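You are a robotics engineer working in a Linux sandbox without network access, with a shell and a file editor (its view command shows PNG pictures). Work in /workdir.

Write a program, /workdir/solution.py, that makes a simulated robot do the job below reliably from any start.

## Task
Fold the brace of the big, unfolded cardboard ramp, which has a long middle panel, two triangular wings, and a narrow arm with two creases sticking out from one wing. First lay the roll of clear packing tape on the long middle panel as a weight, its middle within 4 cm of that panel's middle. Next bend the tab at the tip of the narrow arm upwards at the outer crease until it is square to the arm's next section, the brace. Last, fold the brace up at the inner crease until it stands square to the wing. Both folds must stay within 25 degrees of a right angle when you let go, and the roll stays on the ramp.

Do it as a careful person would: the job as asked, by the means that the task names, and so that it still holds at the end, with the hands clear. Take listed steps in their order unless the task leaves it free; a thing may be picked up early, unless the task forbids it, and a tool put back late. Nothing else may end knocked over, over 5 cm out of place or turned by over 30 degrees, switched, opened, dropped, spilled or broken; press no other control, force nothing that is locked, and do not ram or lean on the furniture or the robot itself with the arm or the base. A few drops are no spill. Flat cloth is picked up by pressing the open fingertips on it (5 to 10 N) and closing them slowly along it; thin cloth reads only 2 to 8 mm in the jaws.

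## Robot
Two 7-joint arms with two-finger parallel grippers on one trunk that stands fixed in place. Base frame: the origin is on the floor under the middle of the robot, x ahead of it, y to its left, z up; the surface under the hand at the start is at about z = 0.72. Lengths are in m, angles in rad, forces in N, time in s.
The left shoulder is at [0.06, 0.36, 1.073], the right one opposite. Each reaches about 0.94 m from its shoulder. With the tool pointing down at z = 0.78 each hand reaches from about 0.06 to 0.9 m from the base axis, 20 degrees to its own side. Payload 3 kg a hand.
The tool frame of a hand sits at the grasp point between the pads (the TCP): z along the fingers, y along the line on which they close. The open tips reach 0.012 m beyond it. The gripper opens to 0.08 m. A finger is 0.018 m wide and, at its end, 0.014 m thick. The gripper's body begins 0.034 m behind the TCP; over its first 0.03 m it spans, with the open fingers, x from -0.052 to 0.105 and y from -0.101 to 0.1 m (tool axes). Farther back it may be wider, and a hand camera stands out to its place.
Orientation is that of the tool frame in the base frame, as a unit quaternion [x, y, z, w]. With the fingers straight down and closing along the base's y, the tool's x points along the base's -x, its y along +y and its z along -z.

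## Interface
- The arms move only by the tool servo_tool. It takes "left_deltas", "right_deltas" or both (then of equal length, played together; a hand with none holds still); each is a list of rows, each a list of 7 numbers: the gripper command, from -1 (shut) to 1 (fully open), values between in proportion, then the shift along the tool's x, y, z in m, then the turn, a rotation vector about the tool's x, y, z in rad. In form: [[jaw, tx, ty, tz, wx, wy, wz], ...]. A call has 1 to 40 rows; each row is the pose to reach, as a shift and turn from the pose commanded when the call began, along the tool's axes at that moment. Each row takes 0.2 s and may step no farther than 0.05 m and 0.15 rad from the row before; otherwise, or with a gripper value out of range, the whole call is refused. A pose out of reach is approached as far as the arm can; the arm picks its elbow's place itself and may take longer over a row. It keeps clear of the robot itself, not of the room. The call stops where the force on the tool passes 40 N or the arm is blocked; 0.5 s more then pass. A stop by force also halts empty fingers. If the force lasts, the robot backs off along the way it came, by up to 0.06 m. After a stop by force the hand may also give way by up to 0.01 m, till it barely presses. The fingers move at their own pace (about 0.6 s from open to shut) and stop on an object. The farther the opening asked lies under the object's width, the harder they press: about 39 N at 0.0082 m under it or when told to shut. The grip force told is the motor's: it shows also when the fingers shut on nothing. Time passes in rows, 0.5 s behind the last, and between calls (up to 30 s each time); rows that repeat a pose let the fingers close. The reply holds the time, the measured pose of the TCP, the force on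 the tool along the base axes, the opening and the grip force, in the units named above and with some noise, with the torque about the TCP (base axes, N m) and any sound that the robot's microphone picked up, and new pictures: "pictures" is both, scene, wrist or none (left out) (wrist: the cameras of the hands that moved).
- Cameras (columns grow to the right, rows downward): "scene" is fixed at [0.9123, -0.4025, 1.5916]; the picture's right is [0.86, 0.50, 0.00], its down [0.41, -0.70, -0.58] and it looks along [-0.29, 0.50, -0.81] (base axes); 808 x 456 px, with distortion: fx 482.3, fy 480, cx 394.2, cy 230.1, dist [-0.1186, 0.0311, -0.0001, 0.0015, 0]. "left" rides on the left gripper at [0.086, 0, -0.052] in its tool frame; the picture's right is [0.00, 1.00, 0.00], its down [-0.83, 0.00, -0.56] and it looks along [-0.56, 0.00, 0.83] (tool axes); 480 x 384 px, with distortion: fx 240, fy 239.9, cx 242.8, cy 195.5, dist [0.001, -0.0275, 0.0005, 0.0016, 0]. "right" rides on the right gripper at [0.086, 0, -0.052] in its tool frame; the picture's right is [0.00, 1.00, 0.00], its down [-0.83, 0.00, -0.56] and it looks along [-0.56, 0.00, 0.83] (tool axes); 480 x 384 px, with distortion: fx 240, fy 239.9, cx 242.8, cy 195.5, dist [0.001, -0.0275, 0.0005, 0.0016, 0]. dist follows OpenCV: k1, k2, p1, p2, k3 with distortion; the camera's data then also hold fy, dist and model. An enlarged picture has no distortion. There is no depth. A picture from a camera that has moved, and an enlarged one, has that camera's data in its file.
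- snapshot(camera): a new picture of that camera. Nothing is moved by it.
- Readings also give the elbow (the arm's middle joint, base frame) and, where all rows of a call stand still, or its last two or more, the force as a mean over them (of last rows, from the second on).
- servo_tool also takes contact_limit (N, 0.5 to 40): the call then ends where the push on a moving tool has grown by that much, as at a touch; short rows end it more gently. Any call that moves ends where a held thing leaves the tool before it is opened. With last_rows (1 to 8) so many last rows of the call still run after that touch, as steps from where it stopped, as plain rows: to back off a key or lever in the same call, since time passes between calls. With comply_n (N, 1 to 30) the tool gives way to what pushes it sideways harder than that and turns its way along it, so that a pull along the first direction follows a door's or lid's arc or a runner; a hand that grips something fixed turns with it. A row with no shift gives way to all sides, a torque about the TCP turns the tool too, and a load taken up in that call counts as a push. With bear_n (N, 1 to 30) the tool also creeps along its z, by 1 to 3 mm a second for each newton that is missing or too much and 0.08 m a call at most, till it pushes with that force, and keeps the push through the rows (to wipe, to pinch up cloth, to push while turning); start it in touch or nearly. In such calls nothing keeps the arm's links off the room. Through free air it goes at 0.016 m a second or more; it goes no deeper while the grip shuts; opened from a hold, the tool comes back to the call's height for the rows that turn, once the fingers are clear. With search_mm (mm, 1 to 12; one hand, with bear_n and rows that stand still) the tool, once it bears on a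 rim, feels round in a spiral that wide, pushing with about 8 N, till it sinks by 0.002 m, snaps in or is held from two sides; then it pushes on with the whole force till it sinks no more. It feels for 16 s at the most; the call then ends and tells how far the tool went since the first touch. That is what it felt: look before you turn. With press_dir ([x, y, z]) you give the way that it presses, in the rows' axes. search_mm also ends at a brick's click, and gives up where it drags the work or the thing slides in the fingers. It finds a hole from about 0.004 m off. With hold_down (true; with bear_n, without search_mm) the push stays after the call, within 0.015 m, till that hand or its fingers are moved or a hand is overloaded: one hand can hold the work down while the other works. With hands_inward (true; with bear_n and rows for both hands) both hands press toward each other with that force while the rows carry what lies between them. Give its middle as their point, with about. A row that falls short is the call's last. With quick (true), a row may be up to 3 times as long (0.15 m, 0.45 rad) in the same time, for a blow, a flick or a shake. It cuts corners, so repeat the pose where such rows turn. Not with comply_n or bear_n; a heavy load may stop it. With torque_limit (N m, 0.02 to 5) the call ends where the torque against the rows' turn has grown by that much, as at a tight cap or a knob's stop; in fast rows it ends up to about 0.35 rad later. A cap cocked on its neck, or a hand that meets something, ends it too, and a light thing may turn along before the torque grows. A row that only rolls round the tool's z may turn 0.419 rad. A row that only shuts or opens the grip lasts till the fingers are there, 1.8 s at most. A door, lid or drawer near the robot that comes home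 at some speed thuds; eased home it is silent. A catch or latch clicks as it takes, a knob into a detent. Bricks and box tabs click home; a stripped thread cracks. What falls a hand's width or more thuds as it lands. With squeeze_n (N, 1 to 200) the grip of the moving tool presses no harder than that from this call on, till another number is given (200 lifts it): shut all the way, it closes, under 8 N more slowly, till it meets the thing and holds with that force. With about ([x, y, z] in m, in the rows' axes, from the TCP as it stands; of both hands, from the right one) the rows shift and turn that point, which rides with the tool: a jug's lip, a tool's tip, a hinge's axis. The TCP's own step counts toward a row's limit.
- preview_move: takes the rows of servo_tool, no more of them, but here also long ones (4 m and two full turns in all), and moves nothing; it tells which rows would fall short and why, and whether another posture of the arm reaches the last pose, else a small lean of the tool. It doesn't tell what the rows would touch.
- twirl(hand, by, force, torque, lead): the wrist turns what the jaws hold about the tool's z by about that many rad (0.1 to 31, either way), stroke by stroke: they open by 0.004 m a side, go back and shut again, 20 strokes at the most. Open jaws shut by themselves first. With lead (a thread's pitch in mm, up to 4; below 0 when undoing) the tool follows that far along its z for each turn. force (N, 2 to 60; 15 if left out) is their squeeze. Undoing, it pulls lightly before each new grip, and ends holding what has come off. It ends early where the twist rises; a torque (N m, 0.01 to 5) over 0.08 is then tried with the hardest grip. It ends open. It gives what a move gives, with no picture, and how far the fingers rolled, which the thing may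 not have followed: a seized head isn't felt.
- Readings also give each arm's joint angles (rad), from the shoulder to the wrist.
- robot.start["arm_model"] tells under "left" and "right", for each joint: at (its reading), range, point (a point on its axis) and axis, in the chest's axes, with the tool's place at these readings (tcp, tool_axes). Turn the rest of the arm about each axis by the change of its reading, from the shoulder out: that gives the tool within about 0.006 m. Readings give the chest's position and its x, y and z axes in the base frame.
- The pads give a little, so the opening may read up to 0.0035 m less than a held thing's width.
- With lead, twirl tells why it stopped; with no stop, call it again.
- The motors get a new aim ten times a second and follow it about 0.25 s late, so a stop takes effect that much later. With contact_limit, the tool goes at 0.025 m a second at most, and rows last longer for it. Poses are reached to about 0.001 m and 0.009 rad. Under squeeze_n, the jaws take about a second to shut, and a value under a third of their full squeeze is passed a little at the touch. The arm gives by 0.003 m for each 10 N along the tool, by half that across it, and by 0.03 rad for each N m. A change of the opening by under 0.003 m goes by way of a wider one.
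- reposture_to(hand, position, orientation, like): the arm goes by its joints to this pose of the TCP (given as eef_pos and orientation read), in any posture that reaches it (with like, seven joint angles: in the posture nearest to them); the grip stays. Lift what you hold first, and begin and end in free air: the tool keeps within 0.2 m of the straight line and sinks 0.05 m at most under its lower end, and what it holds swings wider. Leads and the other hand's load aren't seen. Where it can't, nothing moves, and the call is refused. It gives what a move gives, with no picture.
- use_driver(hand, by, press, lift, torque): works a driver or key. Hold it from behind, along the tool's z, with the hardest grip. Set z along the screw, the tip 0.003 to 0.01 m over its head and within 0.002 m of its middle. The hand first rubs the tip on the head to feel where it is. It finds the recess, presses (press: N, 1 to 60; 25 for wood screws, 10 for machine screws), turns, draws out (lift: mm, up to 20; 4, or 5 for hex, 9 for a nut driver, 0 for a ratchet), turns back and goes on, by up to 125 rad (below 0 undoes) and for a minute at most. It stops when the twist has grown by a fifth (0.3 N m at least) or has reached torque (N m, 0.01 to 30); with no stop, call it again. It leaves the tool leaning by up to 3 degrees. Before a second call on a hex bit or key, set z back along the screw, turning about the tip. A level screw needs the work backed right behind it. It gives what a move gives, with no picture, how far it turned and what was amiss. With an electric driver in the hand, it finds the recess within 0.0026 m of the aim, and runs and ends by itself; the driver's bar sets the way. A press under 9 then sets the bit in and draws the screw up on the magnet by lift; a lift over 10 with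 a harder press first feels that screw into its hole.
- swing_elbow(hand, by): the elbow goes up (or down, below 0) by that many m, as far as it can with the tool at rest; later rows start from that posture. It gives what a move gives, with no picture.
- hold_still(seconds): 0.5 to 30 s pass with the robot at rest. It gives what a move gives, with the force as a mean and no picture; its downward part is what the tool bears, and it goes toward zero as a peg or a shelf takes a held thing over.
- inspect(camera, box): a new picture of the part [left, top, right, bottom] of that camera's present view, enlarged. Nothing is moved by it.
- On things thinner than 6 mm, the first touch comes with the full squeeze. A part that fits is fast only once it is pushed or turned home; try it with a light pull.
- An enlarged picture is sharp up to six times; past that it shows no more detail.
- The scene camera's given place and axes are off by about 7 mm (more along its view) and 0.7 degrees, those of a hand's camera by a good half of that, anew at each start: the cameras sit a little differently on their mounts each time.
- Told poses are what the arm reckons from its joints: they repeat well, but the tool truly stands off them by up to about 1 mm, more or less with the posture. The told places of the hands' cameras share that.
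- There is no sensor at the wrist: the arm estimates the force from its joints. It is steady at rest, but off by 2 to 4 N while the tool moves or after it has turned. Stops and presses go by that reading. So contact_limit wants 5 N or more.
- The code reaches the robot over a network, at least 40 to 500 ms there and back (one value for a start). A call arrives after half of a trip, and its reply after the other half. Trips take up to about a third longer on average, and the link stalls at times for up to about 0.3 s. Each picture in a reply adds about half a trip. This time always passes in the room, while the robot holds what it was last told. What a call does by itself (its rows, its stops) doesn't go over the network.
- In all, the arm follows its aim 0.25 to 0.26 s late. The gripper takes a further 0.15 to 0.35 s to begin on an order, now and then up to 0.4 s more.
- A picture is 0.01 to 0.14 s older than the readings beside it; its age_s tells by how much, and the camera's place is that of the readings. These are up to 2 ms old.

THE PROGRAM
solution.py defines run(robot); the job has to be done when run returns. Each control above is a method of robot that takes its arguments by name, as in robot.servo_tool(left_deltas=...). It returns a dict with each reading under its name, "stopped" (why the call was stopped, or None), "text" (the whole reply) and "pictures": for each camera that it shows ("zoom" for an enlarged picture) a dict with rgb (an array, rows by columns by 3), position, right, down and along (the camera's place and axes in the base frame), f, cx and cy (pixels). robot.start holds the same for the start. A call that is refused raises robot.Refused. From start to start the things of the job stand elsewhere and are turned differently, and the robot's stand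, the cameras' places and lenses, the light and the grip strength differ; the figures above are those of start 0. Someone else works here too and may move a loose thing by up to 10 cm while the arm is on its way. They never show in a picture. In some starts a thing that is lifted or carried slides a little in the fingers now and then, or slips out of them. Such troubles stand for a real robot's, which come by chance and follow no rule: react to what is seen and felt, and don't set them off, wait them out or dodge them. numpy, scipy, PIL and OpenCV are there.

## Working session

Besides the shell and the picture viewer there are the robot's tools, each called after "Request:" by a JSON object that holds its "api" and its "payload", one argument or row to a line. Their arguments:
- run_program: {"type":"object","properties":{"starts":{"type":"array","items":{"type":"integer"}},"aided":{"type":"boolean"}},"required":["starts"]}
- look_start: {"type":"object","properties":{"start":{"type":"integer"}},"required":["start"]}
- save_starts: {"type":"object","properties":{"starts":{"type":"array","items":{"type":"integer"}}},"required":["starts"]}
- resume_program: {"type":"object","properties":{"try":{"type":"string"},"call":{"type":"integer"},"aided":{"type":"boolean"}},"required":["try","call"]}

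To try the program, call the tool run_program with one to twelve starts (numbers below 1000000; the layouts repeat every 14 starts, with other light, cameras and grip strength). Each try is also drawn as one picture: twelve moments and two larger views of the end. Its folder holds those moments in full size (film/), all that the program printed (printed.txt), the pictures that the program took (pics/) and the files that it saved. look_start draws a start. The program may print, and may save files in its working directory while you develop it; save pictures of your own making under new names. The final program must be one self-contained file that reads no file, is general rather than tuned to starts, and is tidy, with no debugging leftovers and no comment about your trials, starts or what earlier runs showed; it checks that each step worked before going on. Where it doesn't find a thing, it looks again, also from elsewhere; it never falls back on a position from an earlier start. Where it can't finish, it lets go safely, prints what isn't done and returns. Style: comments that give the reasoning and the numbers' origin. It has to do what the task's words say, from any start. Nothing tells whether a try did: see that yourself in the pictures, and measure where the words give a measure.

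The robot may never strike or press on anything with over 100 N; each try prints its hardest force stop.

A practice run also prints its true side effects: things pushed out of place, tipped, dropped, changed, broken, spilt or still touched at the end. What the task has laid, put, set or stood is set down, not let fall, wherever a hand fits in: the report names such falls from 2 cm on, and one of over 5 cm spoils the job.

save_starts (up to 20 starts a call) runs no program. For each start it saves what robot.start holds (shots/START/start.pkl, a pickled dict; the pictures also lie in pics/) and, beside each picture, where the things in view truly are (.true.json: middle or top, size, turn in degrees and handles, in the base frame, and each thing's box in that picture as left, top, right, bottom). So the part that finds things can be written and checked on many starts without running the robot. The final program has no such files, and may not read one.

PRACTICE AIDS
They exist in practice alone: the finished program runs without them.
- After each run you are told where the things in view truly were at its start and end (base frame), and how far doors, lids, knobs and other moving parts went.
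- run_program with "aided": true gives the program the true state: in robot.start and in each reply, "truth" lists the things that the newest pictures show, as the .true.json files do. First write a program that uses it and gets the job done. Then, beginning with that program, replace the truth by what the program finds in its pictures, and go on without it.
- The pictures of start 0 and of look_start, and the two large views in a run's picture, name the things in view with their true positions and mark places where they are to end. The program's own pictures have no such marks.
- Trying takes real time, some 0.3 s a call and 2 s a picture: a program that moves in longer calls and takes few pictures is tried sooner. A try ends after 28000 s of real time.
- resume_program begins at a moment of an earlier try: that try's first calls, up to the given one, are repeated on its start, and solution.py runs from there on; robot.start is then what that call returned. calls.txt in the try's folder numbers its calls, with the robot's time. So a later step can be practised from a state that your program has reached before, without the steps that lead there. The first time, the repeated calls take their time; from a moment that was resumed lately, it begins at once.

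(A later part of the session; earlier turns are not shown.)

View /workdir/dev/sheet0.png

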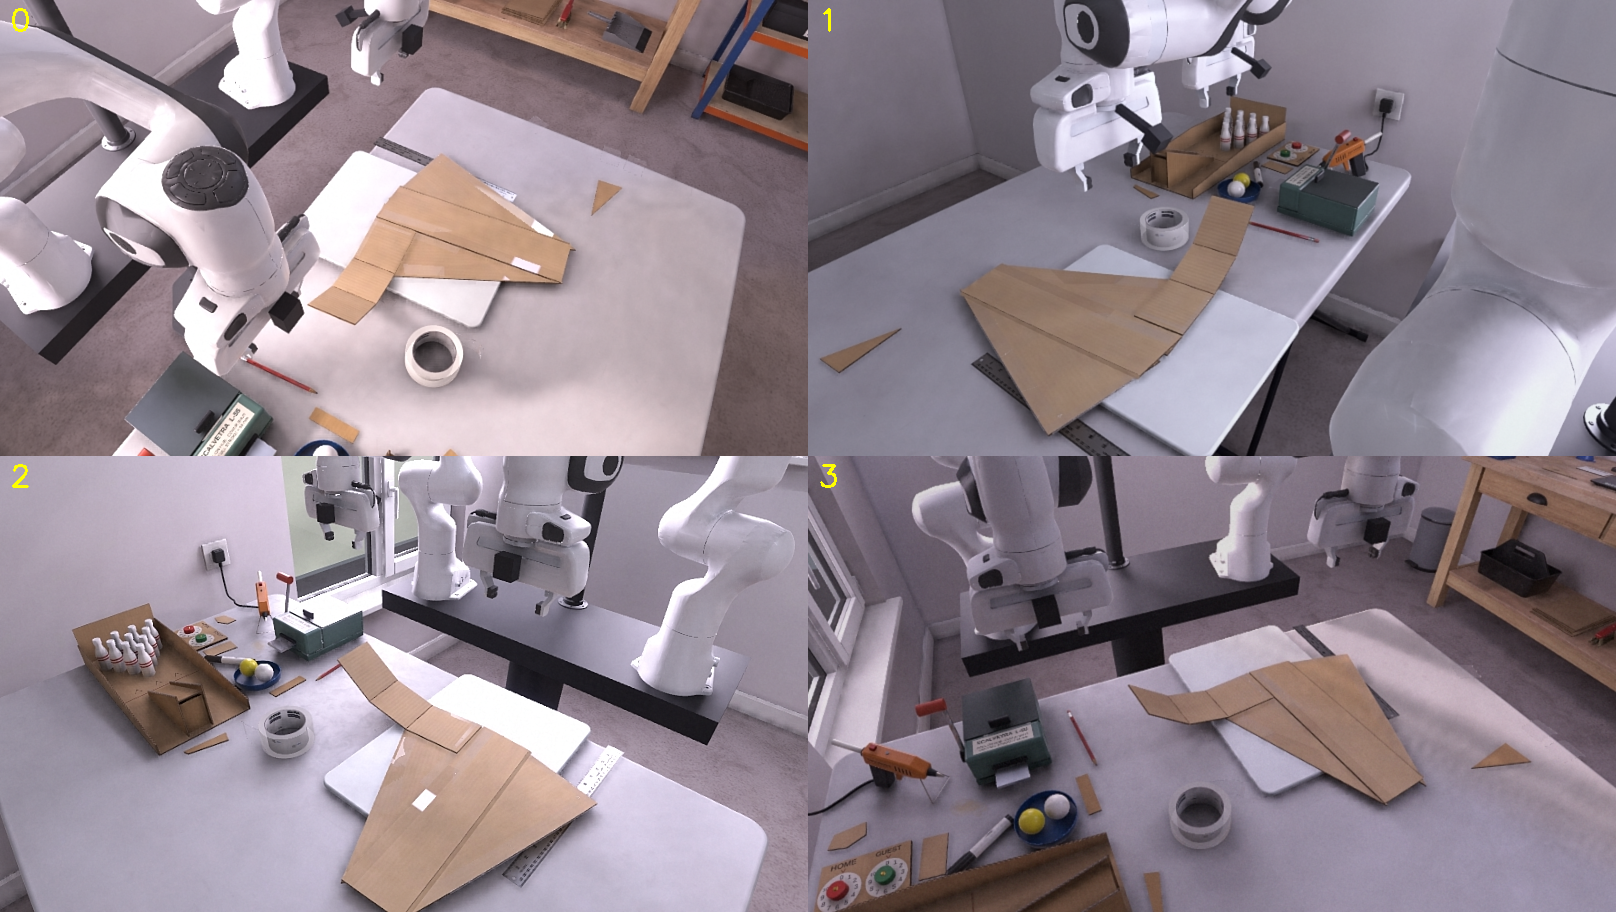

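View /workdir/dev/sheet1.png

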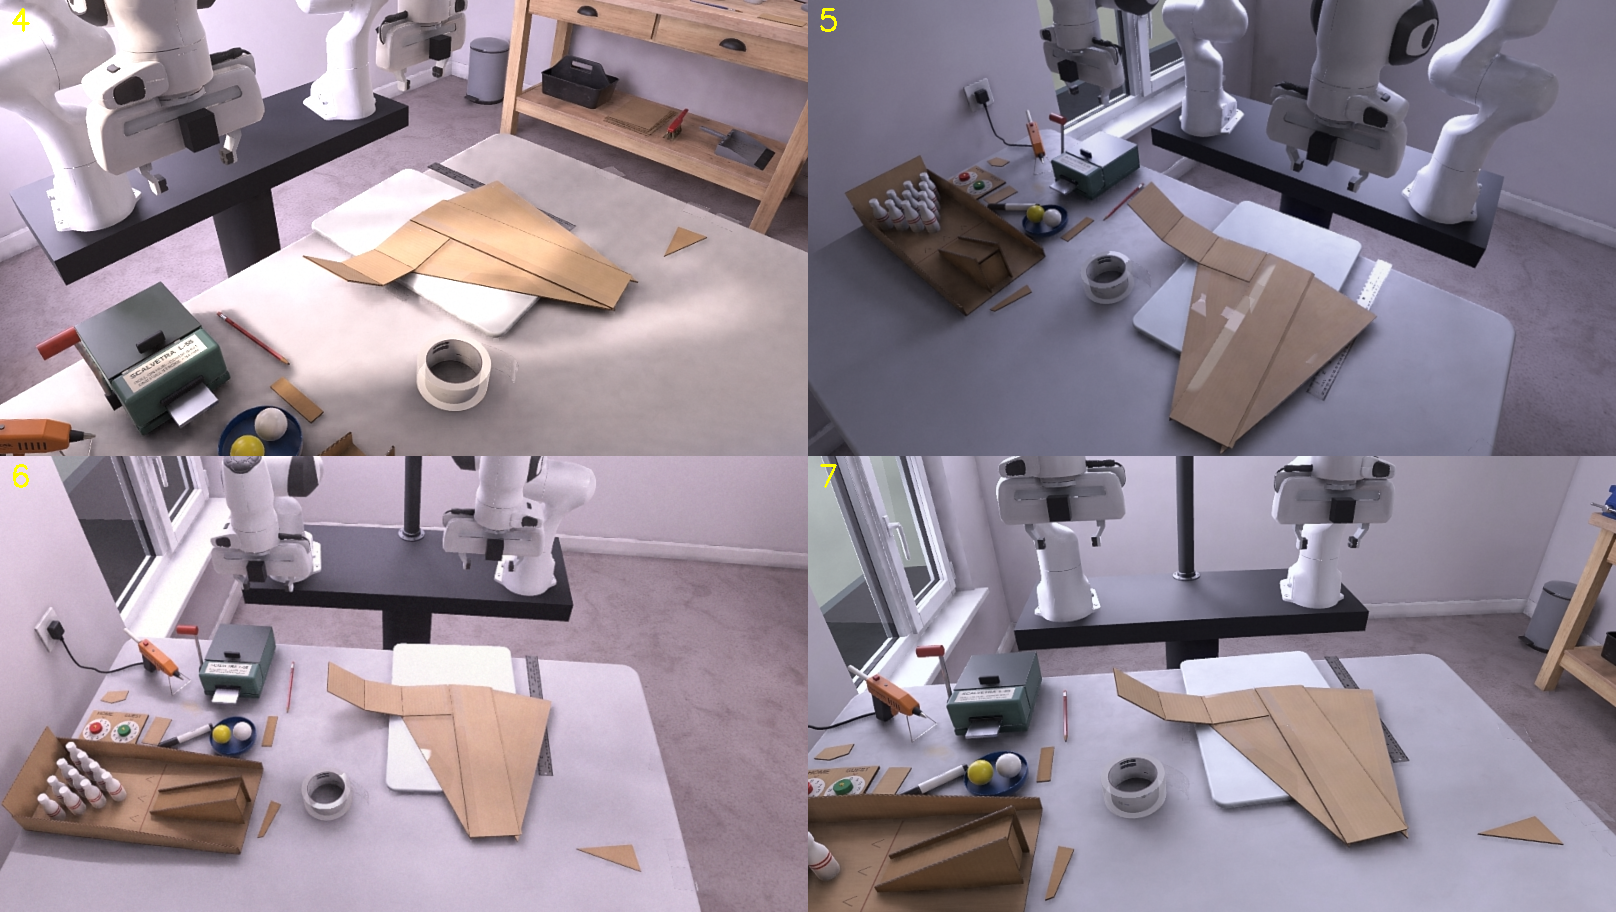

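View /workdir/dev/sheet2.png

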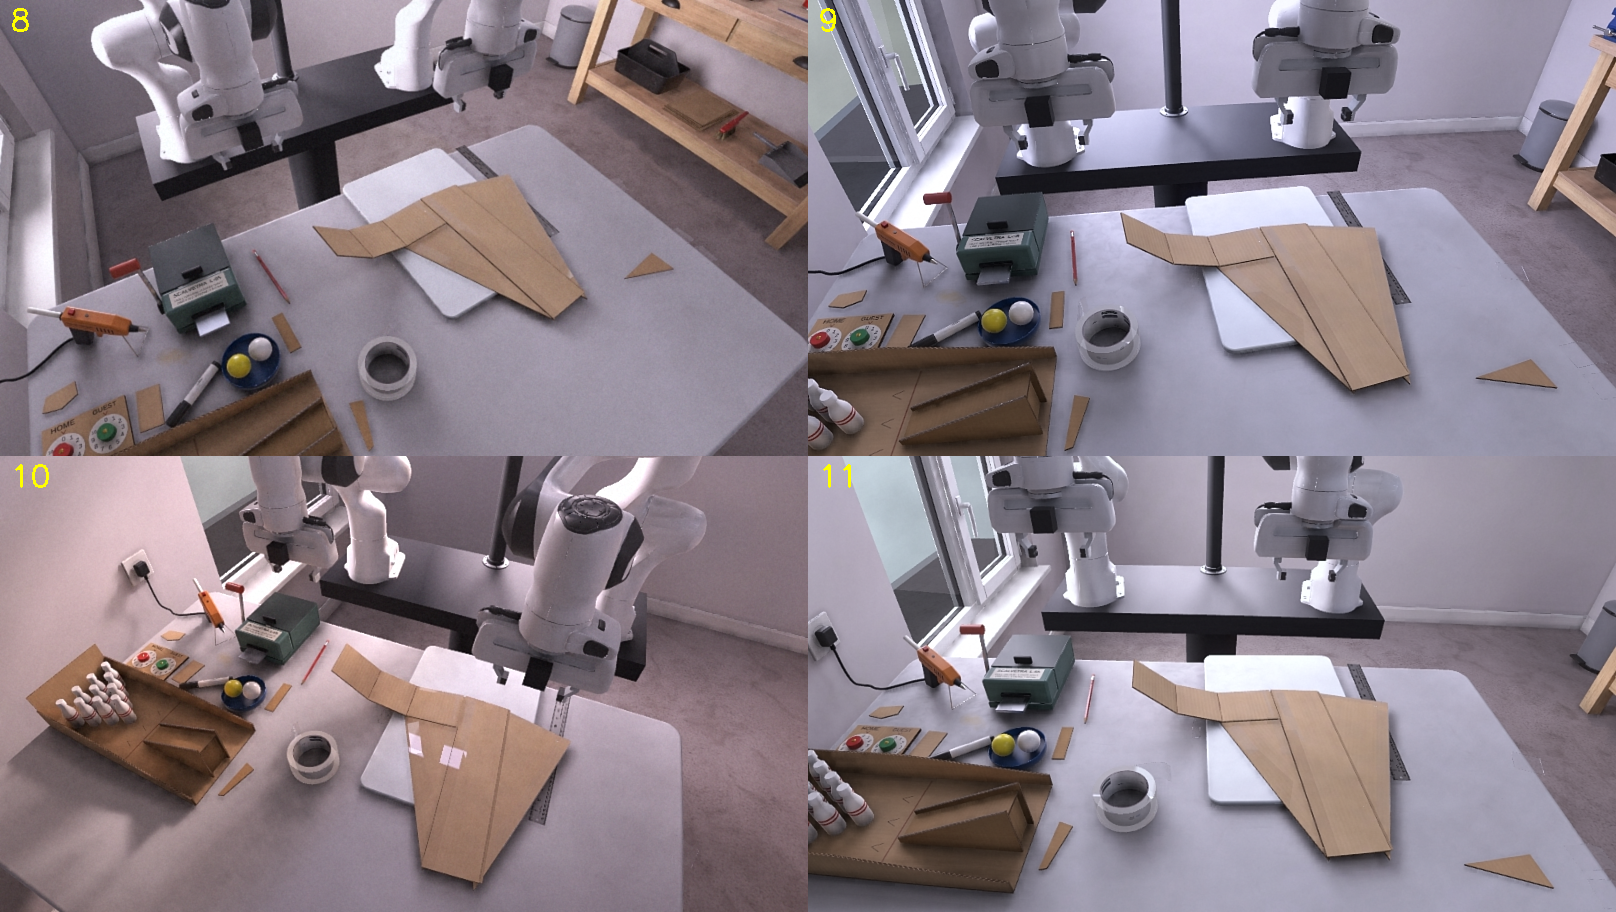

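```bash
cd /workdir; cat > dev/lib.py <<'E'
import pickle,json,cv2,numpy as np
def load(s): return pickle.load(open(f'/workdir/shots/{s}/start.pkl','rb'))
def truth(s):
    o={}
    for c in('scene','left','right'):
        for t in json.load(open(f'/workdir/shots/{s}/pics/000_{c}.true.json'))['things']: o[t['name']]=t
    return o
def loadpic(p):
    j=json.load(open(p[:-4]+'.json')); j={k:(np.array(v) if isinstance(v,list) else v) for k,v in j.items()}
    j['rgb']=cv2.imread(p)[:,:,::-1].copy(); return j
def project(p,P):
    d=np.asarray(P,float)-p['position']
    z=d@p['along']; x=d@p['right']/z; y=d@p['down']/z
    if p.get('dist') is not None:
        k1,k2,p1,p2,k3=p['dist']; r=x*x+y*y; g=1+r*(k1+r*(k2+r*k3))
        x,y=x*g+2*p1*x*y+p2*(r+2*x*x), y*g+p1*(r+2*y*y)+2*p2*x*y
        bad=(r>2.2)|(z<=0)
        x=np.where(bad,-99,x)
    return np.stack([p['cx']+p['f']*x,p['cy']+p.get('fy',p['f'])*y],-1)
def rect(p,o,eu,ev,ur,vr,res=0.001):
    U,V=np.meshgrid(np.arange(*ur,res),np.arange(*vr,res),indexing='ij')
    P=np.asarray(o)+U[...,None]*eu+V[...,None]*ev
    q=project(p,P).astype(np.float32)
    return cv2.remap(p['rgb'],q[...,0],q[...,1],cv2.INTER_CUBIC)
E
cat > dev/r1.py <<'E'
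from lib import *
a=np.radians(7);eu=np.array([np.cos(a),np.sin(a),0]);ev=np.array([-np.sin(a),np.cos(a),0])
ims=[]
for s,c in[(7,'scene'),(11,'scene'),(1,'left'),(10,'left')]:
    d=load(s);T=truth(s);o=np.array(T['cardboard ramp']['centre']);o[2]=0.737
    im=rect(d['pictures'][c],o,eu,ev,(-.3,.3),(-.5,.3))[:,:,::-1].copy()
    for k in range(0,600,50):
        for l in range(0,800,50): cv2.circle(im,(l,k),1,(0,0,255),-1)
    ims.append(im)
cv2.imwrite('/workdir/dev/o.png',np.vstack([np.hstack(ims[:2]),np.hstack(ims[2:])]))
E
cd dev; python3 r1.py; python3 -c "
from lib import *
for k,v in truth(7).items(): print(v)"
```

```text
{'name': 'packing tape roll', 'centre': [0.766, -0.173, 0.744], 'size': [0.105, 0.105, 0.048], 'yaw': -55.0, 'tilt': 0, 'foot_top_z': [0.72, 0.768], 'box': [258, 194, 311, 246]}
{'name': 'cardboard ramp', 'centre': [0.705, 0.162, 0.736], 'size': [0.102, 0.422, 0.003], 'yaw': -83.0, 'tilt': 0, 'foot_top_z': [0.735, 0.738], 'box': [398, 86, 520, 266]}
{'name': 'brace tab', 'centre': [0.583, -0.158, 0.8], 'handles': [[0.586, -0.191, 0.828]], 'moves': 'turns', 'axis': [-0.99, -0.12, 0.0], 'pivot': [0.577, -0.117, 0.766], 'now': 24.0, 'shut_open': [0.0, 90.0], 'box': [284, 109, 335, 194]}
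{'name': 'ramp brace', 'centre': [0.572, -0.072, 0.75], 'handles': [[0.535, -0.095, 0.756]], 'moves': 'turns', 'axis': [-0.99, -0.12, 0.0], 'pivot': [0.566, -0.026, 0.738], 'now': 16.8, 'shut_open': [0.0, 90.0], 'box': [330, 97, 389, 166]}
{'name': 'tape machine cover', 'centre': [0.463, -0.455, 0.799], 'handles': [[0.513, -0.455, 0.81]], 'moves': 'turns', 'axis': [0.0, -1.0, 0.0], 'pivot': [0.39, -0.455, 0.8], 'now': -0.0, 'shut_open': [0.0, 105.0], 'box': [-4, -18, 154, 115]}
{'name': 'cutting board', 'centre': [0.58, 0.101, 0.726], 'size': [0.314, 0.46, 0.012], 'yaw': -88.0, 'tilt': 0, 'foot_top_z': [0.72, 0.731], 'box': [333, -46, 535, 234]}
{'name': 'plain ramp side', 'centre': [0.654, 0.239, 0.733], 'handles': [[0.584, 0.318, 0.733]], 'moves': 'turns', 'axis': [0.99, 0.12, 0.0], 'pivot': [0.693, 0.212, 0.735], 'now': -0.0, 'shut_open': [0.0, 90.0], 'box': [433, 84, 534, 266]}
{'name': 'pencil', 'centre': [0.53, -0.315, 0.724], 'size': [0.172, 0.008, 0.008], 'yaw': 7.0, 'tilt': 0, 'foot_top_z': [0.72, 0.728], 'box': [194, 39, 219, 152]}
{'name': 'braced ramp side', 'centre': [0.636, 0.061, 0.734], 'handles': [[0.677, 0.019, 0.733]], 'moves': 'turns', 'axis': [-0.99, -0.12, 0.0], 'pivot': [0.706, 0.11, 0.735], 'now': 0.0, 'shut_open': [0.0, 90.0], 'box': [362, 83, 490, 265]}
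{'name': 'steel ruler', 'centre': [0.556, 0.308, 0.721], 'size': [0.383, 0.032, 0.002], 'yaw': -180.0, 'tilt': 0, 'foot_top_z': [0.72, 0.722], 'box': [496, 176, 523, 208]}
{'name': 'tape machine lever', 'centre': [0.518, -0.545, 0.833], 'handles': [[0.505, -0.559, 0.878]], 'moves': 'turns', 'axis': [0.0, 1.0, 0.0], 'pivot': [0.535, -0.534, 0.77], 'now': -0.0, 'shut_open': [0.0, 65.0], 'box': [-44, 101, 55, 130]}
{'name': 'tape machine', 'centre': [0.508, -0.455, 0.76], 'size': [0.144, 0.237, 0.08], 'yaw': -90.0, 'tilt': 0, 'foot_top_z': [0.72, 0.8], 'box': [50, -17, 172, 165]}
{'name': 'cardboard strip', 'centre': [0.675, -0.335, 0.722], 'size': [0.09, 0.024, 0.003], 'yaw': 3.0, 'tilt': 0, 'foot_top_z': [0.72, 0.723], 'box': [193, 156, 212, 198]}
{'name': 'golf ball', 'centre': [0.712, -0.438, 0.745], 'size': [0.043, 0.043, 0.043], 'yaw': -90.0, 'tilt': 0, 'foot_top_z': [0.724, 0.767], 'box': [139, 189, 162, 210]}
{'name': 'tub lid', 'centre': [0.705, -0.415, 0.729], 'size': [0.11, 0.108, 0.018], 'yaw': -90.0, 'tilt': 0, 'foot_top_z': [0.72, 0.738], 'box': [135, 167, 192, 217]}
```

View /workdir/dev/o.png

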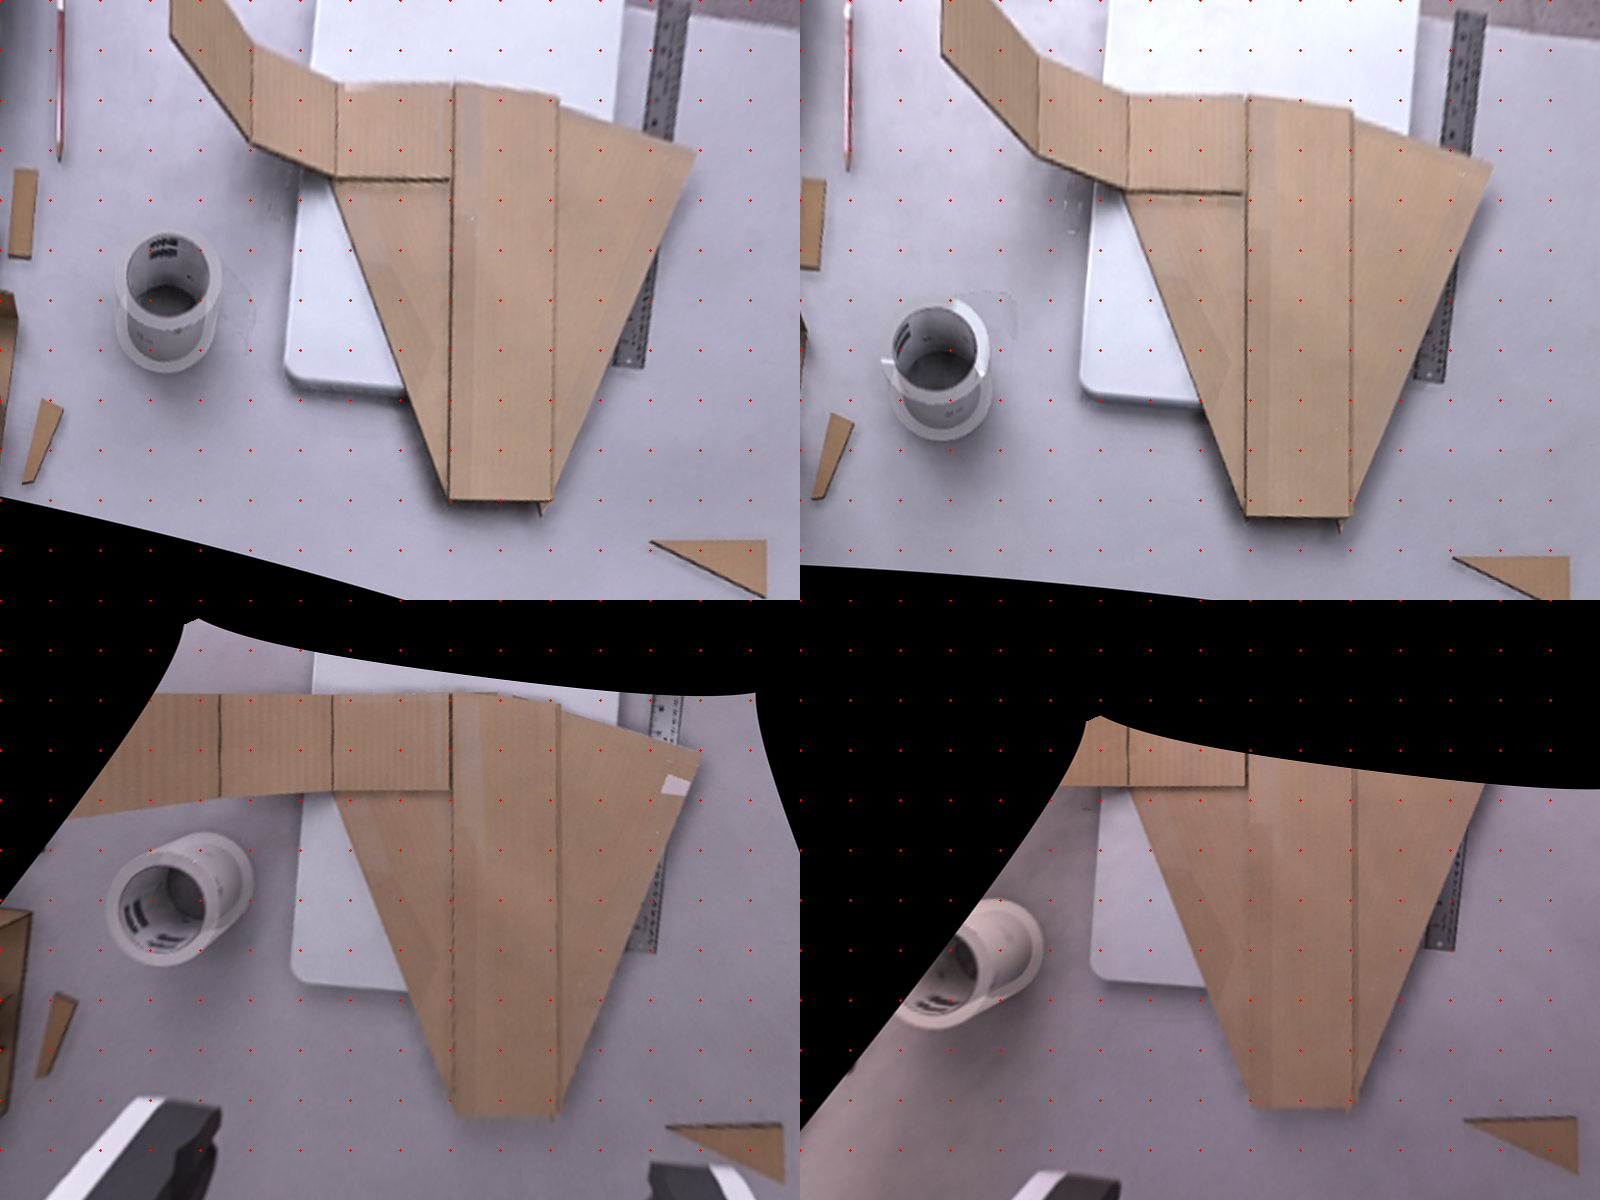

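```bash
cd /workdir; cat > dev/kin.py <<'E'
import numpy as np
from scipy.spatial.transform import Rotation as Rot
from lib import load
class Kin:
    def __init__(s,start,hand):
        m=start['arm_model'][hand]; c=np.array(start['chest position'])
        s.q0=np.array(m['at']); s.lim=np.array(m['range']); s.pt=np.array(m['point'])+c; s.ax=np.array(m['axis']); s.ax/=np.linalg.norm(s.ax,axis=1)[:,None]
        s.p0=np.array(m['tcp'])+c; s.R0=Rot.from_matrix(np.array(m['tool_axes']).T).as_matrix()
    def fk(s,q):
        R=np.eye(3);t=np.zeros(3);A=[];P=[]
        for i in range(7):
            A.append(R@s.ax[i]);P.append(R@s.pt[i]+t)
            Ri=Rot.from_rotvec(s.ax[i]*(q[i]-s.q0[i])).as_matrix()
            t=t+R@(s.pt[i]-Ri@s.pt[i]);R=R@Ri
        p=R@s.p0+t;A=np.array(A);P=np.array(P)
        return p,R@s.R0,np.vstack([np.cross(A,p-P).T,A.T]),P
    def ik(s,p,R,q,n=60):
        q=q.copy();mid=s.lim.mean(1);half=(s.lim[:,1]-s.lim[:,0])/2
        for k in range(n):
            pp,RR,J,_=s.fk(q)
            e=np.r_[p-pp,Rot.from_matrix(R@RR.T).as_rotvec()]
            Ji=J.T@np.linalg.inv(J@J.T+1e-4*np.eye(6))
            g=-((q-mid)/half)**5*0.2
            dq=Ji@e+(np.eye(7)-Ji@J)@g*(k<n-10)
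            dq*=min(1,0.2/(abs(dq).max()+1e-9))
            q=np.clip(q+dq,s.lim[:,0],s.lim[:,1])
        pp,RR,J,_=s.fk(q)
        return q,np.linalg.norm(p-pp),np.linalg.norm(Rot.from_matrix(R@RR.T).as_rotvec())
E
cat > dev/k1.py <<'E'
from kin import *
np.set_printoptions(precision=2,suppress=True,linewidth=200)
d=load(0)
a=np.radians(7);eu=np.array([np.cos(a),np.sin(a),0]);ev=np.array([-np.sin(a),np.cos(a),0]);ez=np.array([0,0,1.])
def D(t): t=np.radians(t);return -ev*np.cos(t)+ez*np.sin(t)
def N(t): t=np.radians(t);return ev*np.sin(t)+ez*np.cos(t)
for hand in('right','left'):
  K=Kin(d,hand)
  for c in([.755,.162],[.655,.262]):
    o=np.r_[c,.738]-.161*eu-.17*ev
    for phi in(45,):
      for sg in(1,-1):
        q=K.q0.copy();print(hand,c,'phi',phi,'sg',sg)
        for b,al in[(17,73),(17,50),(17,24),(17,60),(17,90),(17,125),(17,90),(50,90),(80,90)]:
            t=b+al;z=-D(t)*np.cos(np.radians(phi))+eu*np.sin(np.radians(phi));y=sg*N(t);R=np.c_[np.cross(y,z),y,z]
            p=o+.096*D(b)+.09*D(t)-.035*eu
            q,e,er=K.ik(p,R,q);print('  ',b,al,q,'%.3f %.3f'%(e,er),'elbow',K.fk(q)[3][3],'x',R[:,0])
E
cd dev; python3 k1.py
```

```text
right [0.755, 0.162] phi 45 sg 1
   17 73 [ 1.24  0.69 -0.79  2.44 -0.07 -0.52  0.7 ] 0.000 0.000 elbow [ 0.19 -0.15  1.28] x [-0.7  -0.09 -0.71]
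   17 50 [ 0.06  0.59  0.24  2.48 -0.13 -0.58  0.38] 0.040 0.176 elbow [ 0.3  -0.33  1.29] x [-0.74  0.19 -0.65]
   17 24 [-0.93  1.27  1.    2.46 -0.21 -0.58 -0.19] 0.016 0.071 elbow [ 0.3  -0.57  1.13] x [-0.77  0.44 -0.46]
   17 60 [ 0.29  0.54  0.14  2.47  0.16 -0.58  0.18] 0.024 0.105 elbow [ 0.28 -0.28  1.3 ] x [-0.72  0.07 -0.69]
   17 90 [ 1.46  0.82 -0.73  2.27  0.97 -0.29 -0.23] 0.000 0.000 elbow [ 0.14 -0.09  1.24] x [-0.68 -0.29 -0.68]
   17 125 [ 1.86  1.32 -1.13  2.14 -0.08  0.29  0.75] 0.000 0.000 elbow [ 0.04 -0.04  1.12] x [-0.63 -0.64 -0.44]
   17 90 [ 1.58  0.88 -0.97  2.38  0.16 -0.26  0.57] 0.000 0.000 elbow [ 0.12 -0.09  1.24] x [-0.68 -0.29 -0.68]
   50 90 [ 1.87  1.16 -1.17  2.12 -0.25  0.36  0.81] 0.000 0.000 elbow [ 0.04 -0.05  1.17] x [-0.64 -0.62 -0.45]
   80 90 [ 1.62  1.1  -0.81  1.71 -0.85  1.04  0.92] 0.000 0.000 elbow [ 0.1  -0.05  1.16] x [-0.62 -0.78 -0.12]
right [0.755, 0.162] phi 45 sg -1
   17 73 [ 1.54  0.84 -0.96  2.1   2.54  0.15  1.49] 0.000 0.000 elbow [ 0.14 -0.1   1.25] x [0.7  0.09 0.71]
   17 50 [ 1.17  0.53 -0.75  2.25  2.61  0.46  1.3 ] 0.000 0.000 elbow [ 0.19 -0.19  1.31] x [ 0.74 -0.19  0.65]
   17 24 [ 0.29  0.45 -0.08  2.32  2.41  0.81  1.33] 0.000 0.000 elbow [ 0.26 -0.31  1.32] x [ 0.77 -0.44  0.46]
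   17 60 [ 1.41  0.67 -0.91  2.19  2.61  0.34  1.38] 0.000 0.000 elbow [ 0.16 -0.14  1.29] x [ 0.72 -0.07  0.69]
   17 90 [ 1.52  0.95 -0.84  1.94  2.38 -0.16  1.56] 0.000 0.000 elbow [ 0.13 -0.07  1.21] x [0.68 0.29 0.68]
   17 125 [ 1.41  1.33 -0.75  1.37  2.57 -0.58  1.07] 0.045 0.198 elbow [ 0.17 -0.05  1.09] x [0.63 0.64 0.44]
   17 90 [ 1.52  0.95 -0.84  1.94  2.38 -0.16  1.56] 0.000 0.000 elbow [ 0.13 -0.07  1.21] x [0.68 0.29 0.68]
   50 90 [ 1.41  1.23 -0.74  1.33  2.58 -0.58  0.99] 0.060 0.266 elbow [ 0.17 -0.05  1.12] x [0.64 0.62 0.45]
   80 90 [ 1.22  1.54 -0.19  0.61  2.   -0.58  0.71] 0.239 1.079 elbow [ 0.18 -0.07  1.  ] x [0.62 0.78 0.12]
right [0.655, 0.262] phi 45 sg 1
   17 73 [-0.53  0.83  1.23  2.4  -2.17  1.02  2.08] 0.000 0.008 elbow [ 0.32 -0.42  1.27] x [-0.7  -0.09 -0.71]
   17 50 [-0.99  1.5   1.29  2.52 -2.64  1.03  1.94] 0.000 0.000 elbow [ 0.3  -0.58  1.07] x [-0.74  0.19 -0.65]
   17 24 [-1.24  1.73  1.1   2.43 -2.86  0.59  2.08] 0.009 0.072 elbow [ 0.23 -0.63  0.99] x [-0.77  0.44 -0.46]
   17 60 [-0.86  1.38  1.34  2.51 -2.5   1.17  1.91] 0.000 0.000 elbow [ 0.33 -0.55  1.11] x [-0.72  0.07 -0.69]
   17 90 [-0.41  1.09  1.31  2.32 -2.12  1.49  1.78] 0.000 0.000 elbow [ 0.36 -0.4   1.2 ] x [-0.68 -0.29 -0.68]
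   17 125 [ 0.29  0.92  0.86  1.96 -1.76  1.69  1.52] 0.000 0.000 elbow [ 0.31 -0.22  1.22] x [-0.63 -0.64 -0.44]
   17 90 [-0.37  1.    1.27  2.31 -2.06  1.41  1.82] 0.000 0.000 elbow [ 0.35 -0.39  1.22] x [-0.68 -0.29 -0.68]
   50 90 [ 0.3   0.85  0.9   1.92 -1.69  1.68  1.47] 0.000 0.000 elbow [ 0.3  -0.22  1.24] x [-0.64 -0.62 -0.45]
   80 90 [ 0.92  1.02  0.39  1.45 -1.53  1.86  1.05] 0.000 0.000 elbow [ 0.22 -0.09  1.17] x [-0.62 -0.78 -0.12]
right [0.655, 0.262] phi 45 sg -1
   17 73 [ 1.85  0.87 -0.95  2.1   2.59 -0.05  1.68] 0.000 0.000 elbow [ 0.05 -0.08  1.24] x [0.7  0.09 0.71]
   17 50 [ 1.83  0.7  -1.05  2.35  2.83  0.4   1.53] 0.000 0.000 elbow [ 0.07 -0.11  1.29] x [ 0.74 -0.19  0.65]
   17 24 [ 0.86  0.37 -0.33  2.51  2.8   0.85  1.25] 0.000 0.000 elbow [ 0.2  -0.24  1.34] x [ 0.77 -0.44  0.46]
   17 60 [ 1.89  0.81 -1.05  2.25  2.73  0.22  1.62] 0.000 0.000 elbow [ 0.05 -0.09  1.26] x [ 0.72 -0.07  0.69]
   17 90 [ 1.67  0.91 -0.71  1.87  2.43 -0.42  1.63] 0.000 0.000 elbow [ 0.09 -0.07  1.22] x [0.68 0.29 0.68]
   17 125 [ 1.52  1.34 -0.62  1.16  2.61 -0.58  1.07] 0.118 0.525 elbow [ 0.12 -0.04  1.08] x [0.63 0.64 0.44]
   17 90 [ 1.67  0.91 -0.71  1.87  2.43 -0.42  1.63] 0.000 0.000 elbow [ 0.09 -0.07  1.22] x [0.68 0.29 0.68]
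   50 90 [ 1.51  1.26 -0.6   1.08  2.61 -0.58  1.01] 0.138 0.615 elbow [ 0.12 -0.04  1.11] x [0.64 0.62 0.45]
   80 90 [ 1.37  1.46  0.26  0.61  1.71 -0.58  0.75] 0.313 1.467 elbow [ 0.1  -0.04  1.03] x [0.62 0.78 0.12]
left [0.755, 0.162] phi 45 sg 1
   17 73 [ 1.28  0.78 -0.57  1.78 -0.86  0.37  1.82] 0.000 0.000 elbow [0.18 0.11 1.25] x [-0.7  -0.09 -0.71]
   17 50 [ 1.42  1.03 -0.69  1.45 -0.42  0.78  1.28] 0.000 0.000 elbow [0.16 0.07 1.18] x [-0.74  0.19 -0.65]
   17 24 [ 1.18  1.46 -0.48  0.57 -0.57  1.47  0.95] 0.000 0.000 elbow [0.22 0.08 1.03] x [-0.77  0.44 -0.46]
   17 60 [ 1.54  1.02 -0.84  1.65 -0.22  0.52  1.28] 0.000 0.000 elbow [0.13 0.06 1.19] x [-0.72  0.07 -0.69]
   17 90 [ 1.56  0.97 -0.78  1.98  0.56 -0.14  0.88] 0.000 0.000 elbow [0.12 0.07 1.2 ] x [-0.68 -0.29 -0.68]
   17 125 [ 0.95  0.91 -0.25  2.14  0.17 -0.58  1.26] 0.088 0.393 elbow [0.25 0.13 1.2 ] x [-0.63 -0.64 -0.44]
   17 90 [ 1.57  0.98 -0.76  1.94  0.77 -0.13  0.68] 0.000 0.000 elbow [0.12 0.06 1.2 ] x [-0.68 -0.29 -0.68]
   50 90 [ 0.85  0.73 -0.17  2.27  0.15 -0.58  1.14] 0.080 0.357 elbow [0.25 0.17 1.26] x [-0.64 -0.62 -0.45]
   80 90 [-0.36  1.17  0.74  2.48 -0.37 -0.58  0.67] 0.191 0.852 elbow [0.37 0.42 1.14] x [-0.62 -0.78 -0.12]
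left [0.755, 0.162] phi 45 sg -1
   17 73 [ 0.61  0.71  0.24  1.72 -1.45  0.73 -1.1 ] 0.000 0.000 elbow [0.27 0.19 1.26] x [0.7  0.09 0.71]
   17 50 [ 0.79  0.9   0.19  1.39 -1.21  1.11 -1.56] 0.000 0.000 elbow [0.26 0.14 1.21] x [ 0.74 -0.19  0.65]
   17 24 [ 1.05  1.45 -0.07  0.52 -0.98  1.56 -2.14] 0.000 0.000 elbow [0.23 0.08 1.03] x [ 0.77 -0.44  0.46]
   17 60 [ 0.91  0.79 -0.05  1.57 -1.11  0.82 -1.42] 0.000 0.000 elbow [0.24 0.14 1.24] x [ 0.72 -0.07  0.69]
   17 90 [ 0.92  0.66 -0.25  1.82 -1.68  0.29 -0.54] 0.000 0.000 elbow [0.23 0.17 1.27] x [0.68 0.29 0.68]
   17 125 [ 0.22  0.69  0.45  2.   -2.86  0.66  0.63] 0.002 0.033 elbow [0.3  0.27 1.27] x [0.63 0.64 0.44]
   17 90 [ 0.65  0.64  0.08  1.83 -1.78  0.43 -0.58] 0.000 0.000 elbow [0.26 0.2  1.28] x [0.68 0.29 0.68]
   50 90 [-0.17  0.67  0.8   2.11 -2.83  0.63  0.35] 0.000 0.000 elbow [0.31 0.34 1.28] x [0.64 0.62 0.45]
   80 90 [ 0.66  0.51 -0.12  2.4  -2.86  1.21  1.53] 0.064 0.399 elbow [0.24 0.23 1.31] x [0.62 0.78 0.12]
left [0.655, 0.262] phi 45 sg 1
   17 73 [-0.01  0.56  0.86  2.23 -1.79  0.94  2.08] 0.000 0.217 elbow [0.27 0.3  1.31] x [-0.7  -0.09 -0.71]
   17 50 [ 0.37  0.65  0.64  1.99 -1.48  1.21  1.89] 0.000 0.000 elbow [0.27 0.23 1.28] x [-0.74  0.19 -0.65]
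   17 24 [ 0.81  0.85  0.31  1.63 -1.26  1.49  1.5 ] 0.000 0.000 elbow [0.24 0.13 1.22] x [-0.77  0.44 -0.46]
   17 60 [ 0.87  0.46  0.01  2.11 -1.34  0.78  2.02] 0.000 0.000 elbow [0.2  0.2  1.32] x [-0.72  0.07 -0.69]
   17 90 [-0.69  1.52  1.38  2.46 -2.52  1.49  2.08] 0.000 0.044 elbow [0.35 0.5  1.07] x [-0.68 -0.29 -0.68]
   17 125 [-1.2   1.73  1.07  2.54 -2.86  0.96  2.08] 0.065 0.314 elbow [0.24 0.62 0.98] x [-0.63 -0.64 -0.44]
   17 90 [-0.71  1.58  1.38  2.46 -2.56  1.52  2.08] 0.000 0.005 elbow [0.35 0.5  1.05] x [-0.68 -0.29 -0.68]
   50 90 [-1.27  1.73  1.15  2.64 -2.86  1.    2.08] 0.038 0.202 elbow [0.22 0.63 0.99] x [-0.64 -0.62 -0.45]
   80 90 [-2.22  1.73  0.46  2.65 -2.86  0.35  1.68] 0.218 0.497 elbow [-0.09  0.62  0.95] x [-0.62 -0.78 -0.12]
left [0.655, 0.262] phi 45 sg -1
   17 73 [ 0.53  0.4   0.29  2.22 -1.64  0.69 -0.81] 0.000 0.000 elbow [0.22 0.24 1.33] x [0.7  0.09 0.71]
   17 50 [ 0.68  0.56  0.28  2.   -1.33  1.04 -1.28] 0.000 0.000 elbow [0.23 0.19 1.3 ] x [ 0.74 -0.19  0.65]
   17 24 [ 0.88  0.83  0.22  1.63 -1.21  1.45 -1.66] 0.000 0.000 elbow [0.23 0.13 1.23] x [ 0.77 -0.44  0.46]
   17 60 [ 0.71  0.47  0.19  2.11 -1.39  0.84 -1.11] 0.000 0.000 elbow [0.21 0.21 1.32] x [ 0.72 -0.07  0.69]
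   17 90 [ 0.59  0.35  0.12  2.3  -2.1   0.49 -0.22] 0.000 0.000 elbow [0.21 0.25 1.34] x [0.68 0.29 0.68]
   17 125 [ 0.32  0.39  0.31  2.49 -2.86  0.86  0.9 ] 0.014 0.143 elbow [0.24 0.28 1.33] x [0.63 0.64 0.44]
   17 90 [ 0.55  0.35  0.17  2.3  -2.1   0.5  -0.23] 0.000 0.000 elbow [0.21 0.25 1.34] x [0.68 0.29 0.68]
   50 90 [-0.08  0.25  0.65  2.57 -2.86  0.74  0.82] 0.011 0.152 elbow [0.2  0.32 1.36] x [0.64 0.62 0.45]
   80 90 [ 1.15  0.42 -0.63  2.83 -2.86  1.5   1.69] 0.080 0.399 elbow [0.18 0.21 1.33] x [0.62 0.78 0.12]
```

```bash
cd /workdir; cat > dev/k2.py <<'E'
from kin import *
np.set_printoptions(precision=2,suppress=True,linewidth=200)
d=load(0)
a=np.radians(7);eu=np.array([np.cos(a),np.sin(a),0]);ev=np.array([-np.sin(a),np.cos(a),0]);ez=np.array([0,0,1.])
def D(t): t=np.radians(t);return -ev*np.cos(t)+ez*np.sin(t)
def N(t): t=np.radians(t);return ev*np.sin(t)+ez*np.cos(t)
def run(K,poses):
    # go from home to the first pose in small steps, then follow
    q=K.q0.copy();p0,R0=K.p0,K.R0;p1,R1=poses[0];rv=Rot.from_matrix(R1@R0.T).as_rotvec()
    for f in np.linspace(0,1,12): q,e,er=K.ik(p0+(p1-p0)*f,Rot.from_rotvec(rv*f).as_matrix()@R0,q,14)
    Q=[];E=[]
    for p,R in poses:
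        q,e,er=K.ik(p,R,q,16);Q.append(q);E.append(e+er*.1)
    Q=np.array(Q);m=np.minimum(Q-K.lim[:,0],K.lim[:,1]-Q).min(0)
    return 'err %.3f marg %.2f(j%d) step %.2f q6 %.2f..%.2f'%(max(E),m.min(),m.argmin()+1,abs(np.diff(Q,axis=0)).max(),Q[:,5].min(),Q[:,5].max())
for hand in('right','left'):
  K=Kin(d,hand)
  for phi in(-20,0,15,30):
    for sg in(1,-1):
      out=[]
      for c in([.755,.162],[.755,.212],[.655,.162],[.655,.262]):
        o=np.r_[c,.738]-.161*eu-.17*ev;P=[]
        for b,al in[(17,x) for x in range(24,126,10)]+[(17,110),(17,100)]+[(x,90) for x in range(17,80,10)]:
            t=b+al;z=-D(t)*np.cos(np.radians(phi))+eu*np.sin(np.radians(phi));y=sg*N(t);R=np.c_[np.cross(y,z),y,z]
            P.append((o+.096*D(b)+.09*D(t),R))
        out.append(run(K,P))
      print(hand,'tab phi',phi,sg,' | '.join(out))
  for psi in(30,45):
    for sg in(1,-1):
      out=[]
      for c in([.755,.162],[.755,.212],[.655,.162],[.655,.262]):
        o=np.r_[c,.738]-.161*eu-.17*ev;P=[]
        for b in range(55,126,10):
            z=-D(b)*np.sin(np.radians(psi))+eu*np.cos(np.radians(psi));y=sg*N(b);R=np.c_[np.cross(y,z),y,z]
            P.append((o+.066*D(b)-.04*eu,R))
        out.append(run(K,P))
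      print(hand,'brace psi',psi,sg,' | '.join(out))
E
cd dev; time python3 k2.py
```

```text
right tab phi -20 1 err 0.093 marg 0.17(j2) step 0.40 q6 1.13..2.34 | err 0.131 marg 0.19(j2) step 0.40 q6 1.12..2.35 | err 0.030 marg 0.18(j2) step 0.41 q6 0.95..2.45 | err 0.112 marg 0.19(j2) step 0.47 q6 0.93..2.46
right tab phi -20 -1 err 0.240 marg 0.00(j2) step 0.39 q6 1.85..2.29 | err 0.257 marg 0.00(j2) step 0.34 q6 1.78..2.33 | err 0.326 marg 0.00(j2) step 0.27 q6 1.67..2.23 | err 0.258 marg 0.00(j2) step 0.42 q6 1.61..2.46
right tab phi 0 1 err 0.030 marg 0.12(j2) step 0.40 q6 0.62..2.12 | err 0.069 marg 0.19(j2) step 0.47 q6 0.61..2.00 | err 0.000 marg 0.52(j2) step 0.34 q6 0.48..1.99 | err 0.060 marg 0.24(j2) step 0.40 q6 0.45..2.16
right tab phi 0 -1 err 0.308 marg 0.00(j2) step 0.26 q6 1.24..1.77 | err 0.259 marg 0.00(j2) step 0.33 q6 1.18..2.02 | err 0.264 marg 0.00(j2) step 0.39 q6 0.88..1.76 | err 0.283 marg 0.00(j2) step 0.52 q6 0.80..2.20
right tab phi 15 1 err 0.000 marg 0.39(j2) step 0.33 q6 0.25..1.65 | err 0.016 marg 0.15(j2) step 0.40 q6 0.24..1.86 | err 0.000 marg 0.55(j4) step 0.55 q6 0.10..1.58 | err 0.012 marg 0.19(j2) step 0.52 q6 0.09..1.95
right tab phi 15 -1 err 0.264 marg 0.00(j2) step 0.38 q6 0.62..1.38 | err 0.302 marg 0.00(j2) step 0.38 q6 0.57..1.51 | err 0.227 marg 0.00(j2) step 0.66 q6 0.28..1.43 | err 0.297 marg 0.00(j2) step 0.62 q6 0.27..1.64
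right tab phi 30 1 err 0.401 marg 0.00(j6) step 0.59 q6 -0.58..0.46 | err 0.384 marg 0.00(j6) step 0.67 q6 -0.58..0.37 | err 0.451 marg 0.00(j6) step 0.59 q6 -0.58..0.65 | err 0.457 marg 0.00(j6) step 0.60 q6 -0.58..0.53
right tab phi 30 -1 err 0.000 marg 0.22(j6) step 0.32 q6 -0.36..1.82 | err 0.000 marg 0.19(j6) step 0.38 q6 -0.39..1.51 | err 0.000 marg 0.43(j2) step 0.27 q6 0.00..1.96 | err 0.000 marg 0.28(j5) step 0.25 q6 0.18..1.99
right brace psi 30 1 err 0.242 marg 0.00(j6) step 0.46 q6 -0.58..-0.01 | err 0.206 marg 0.00(j6) step 0.38 q6 -0.58..0.10 | err 0.328 marg 0.00(j6) step 0.53 q6 -0.58..0.06 | err 0.158 marg 0.00(j6) step 0.29 q6 -0.58..0.27
right brace psi 30 -1 err 0.033 marg 0.00(j5) step 0.27 q6 0.63..0.82 | err 0.011 marg 0.00(j5) step 0.28 q6 0.61..0.81 | err 0.008 marg 0.00(j5) step 0.26 q6 0.80..0.98 | err 0.000 marg 0.18(j5) step 0.27 q6 0.76..1.01
right brace psi 45 1 err 0.110 marg 0.00(j6) step 0.44 q6 -0.58..0.28 | err 0.104 marg 0.00(j6) step 0.38 q6 -0.58..0.37 | err 0.203 marg 0.00(j6) step 0.52 q6 -0.58..0.31 | err 0.154 marg 0.00(j6) step 0.42 q6 -0.58..0.50
right brace psi 45 -1 err 0.008 marg 0.00(j5) step 0.20 q6 0.50..1.18 | err 0.007 marg 0.00(j5) step 0.24 q6 0.50..1.14 | err 0.039 marg 0.00(j5) step 0.31 q6 0.60..1.14 | err 0.004 marg 0.00(j5) step 0.33 q6 0.51..1.09
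left tab phi -20 1 err 0.173 marg 0.41(j2) step 0.35 q6 0.78..2.10 | err 0.508 marg 0.00(j2) step 0.28 q6 1.86..2.51 | err 0.111 marg 0.43(j2) step 0.41 q6 0.67..2.11 | err 0.039 marg 0.42(j2) step 0.55 q6 0.77..2.11
left tab phi -20 -1 err 0.198 marg 0.18(j2) step 0.32 q6 0.63..2.12 | err 0.159 marg 0.19(j2) step 0.39 q6 0.68..2.13 | err 0.615 marg 0.00(j2) step 0.27 q6 2.00..2.75 | err 0.636 marg 0.00(j2) step 0.30 q6 2.13..2.81
left tab phi 0 1 err 0.521 marg 0.00(j2) step 0.37 q6 1.64..2.45 | err 0.522 marg 0.00(j2) step 0.31 q6 1.79..2.46 | err 0.075 marg 0.33(j2) step 0.60 q6 0.23..2.01 | err 0.000 marg 0.47(j2) step 0.47 q6 -0.09..1.93
left tab phi 0 -1 err 0.146 marg 0.04(j2) step 0.42 q6 0.08..1.93 | err 0.539 marg 0.00(j2) step 0.33 q6 1.77..2.50 | err 0.544 marg 0.00(j2) step 0.31 q6 1.94..2.61 | err 0.000 marg 0.03(j2) step 0.47 q6 -0.08..1.97
left tab phi 15 1 err 0.453 marg 0.00(j2) step 0.29 q6 1.65..2.43 | err 0.059 marg 0.06(j2) step 0.59 q6 -0.33..1.73 | err 0.456 marg 0.00(j2) step 0.36 q6 1.82..2.62 | err 0.000 marg 0.01(j6) step 0.58 q6 -0.57..1.66
left tab phi 15 -1 err 0.471 marg 0.00(j2) step 0.28 q6 1.63..2.45 | err 0.059 marg 0.02(j2) step 0.45 q6 -0.31..1.77 | err 0.042 marg 0.00(j6) step 0.58 q6 -0.58..1.86 | err 0.031 marg 0.00(j6) step 0.43 q6 -0.58..1.74
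left tab phi 30 1 err 0.058 marg 0.00(j6) step 0.48 q6 -0.58..1.58 | err 0.049 marg 0.00(j6) step 0.43 q6 -0.58..1.59 | err 0.485 marg 0.00(j2) step 0.30 q6 1.78..2.91 | err 0.086 marg 0.00(j2) step 1.11 q6 0.03..1.50
left tab phi 30 -1 err 0.237 marg 0.00(j2) step 0.86 q6 -0.58..1.70 | err 0.242 marg 0.00(j2) step 0.64 q6 -0.46..1.65 | err 0.227 marg 0.00(j2) step 0.68 q6 -0.39..1.72 | err 0.203 marg 0.00(j2) step 0.90 q6 -0.17..1.32
left brace psi 30 1 err 0.076 marg 0.00(j2) step 0.65 q6 1.01..1.54 | err 0.083 marg 0.00(j2) step 0.54 q6 1.07..1.55 | err 0.117 marg 0.00(j2) step 0.71 q6 1.20..1.78 | err 0.132 marg 0.00(j5) step 0.53 q6 1.32..1.80
left brace psi 30 -1 err 0.212 marg 0.00(j5) step 0.34 q6 -0.58..0.19 | err 0.103 marg 0.00(j5) step 0.23 q6 -0.58..0.32 | err 0.146 marg 0.00(j5) step 0.22 q6 -0.58..0.11 | err 0.068 marg 0.00(j5) step 0.20 q6 -0.58..0.38
left brace psi 45 1 err 0.066 marg 0.00(j2) step 0.82 q6 0.42..1.09 | err 0.044 marg 0.00(j2) step 0.77 q6 0.56..1.16 | err 0.080 marg 0.00(j2) step 0.84 q6 0.60..1.28 | err 0.054 marg 0.00(j2) step 0.84 q6 0.76..1.34
left brace psi 45 -1 err 0.302 marg 0.00(j7) step 1.40 q6 0.47..1.34 | err 0.709 marg 0.00(j2) step 0.56 q6 1.85..2.93 | err 0.690 marg 0.00(j2) step 0.09 q6 2.80..3.12 | err 0.211 marg 0.00(j2) step 0.90 q6 0.01..0.79
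real	0m7.746s
user	0m7.927s
sys	0m0.020s
```

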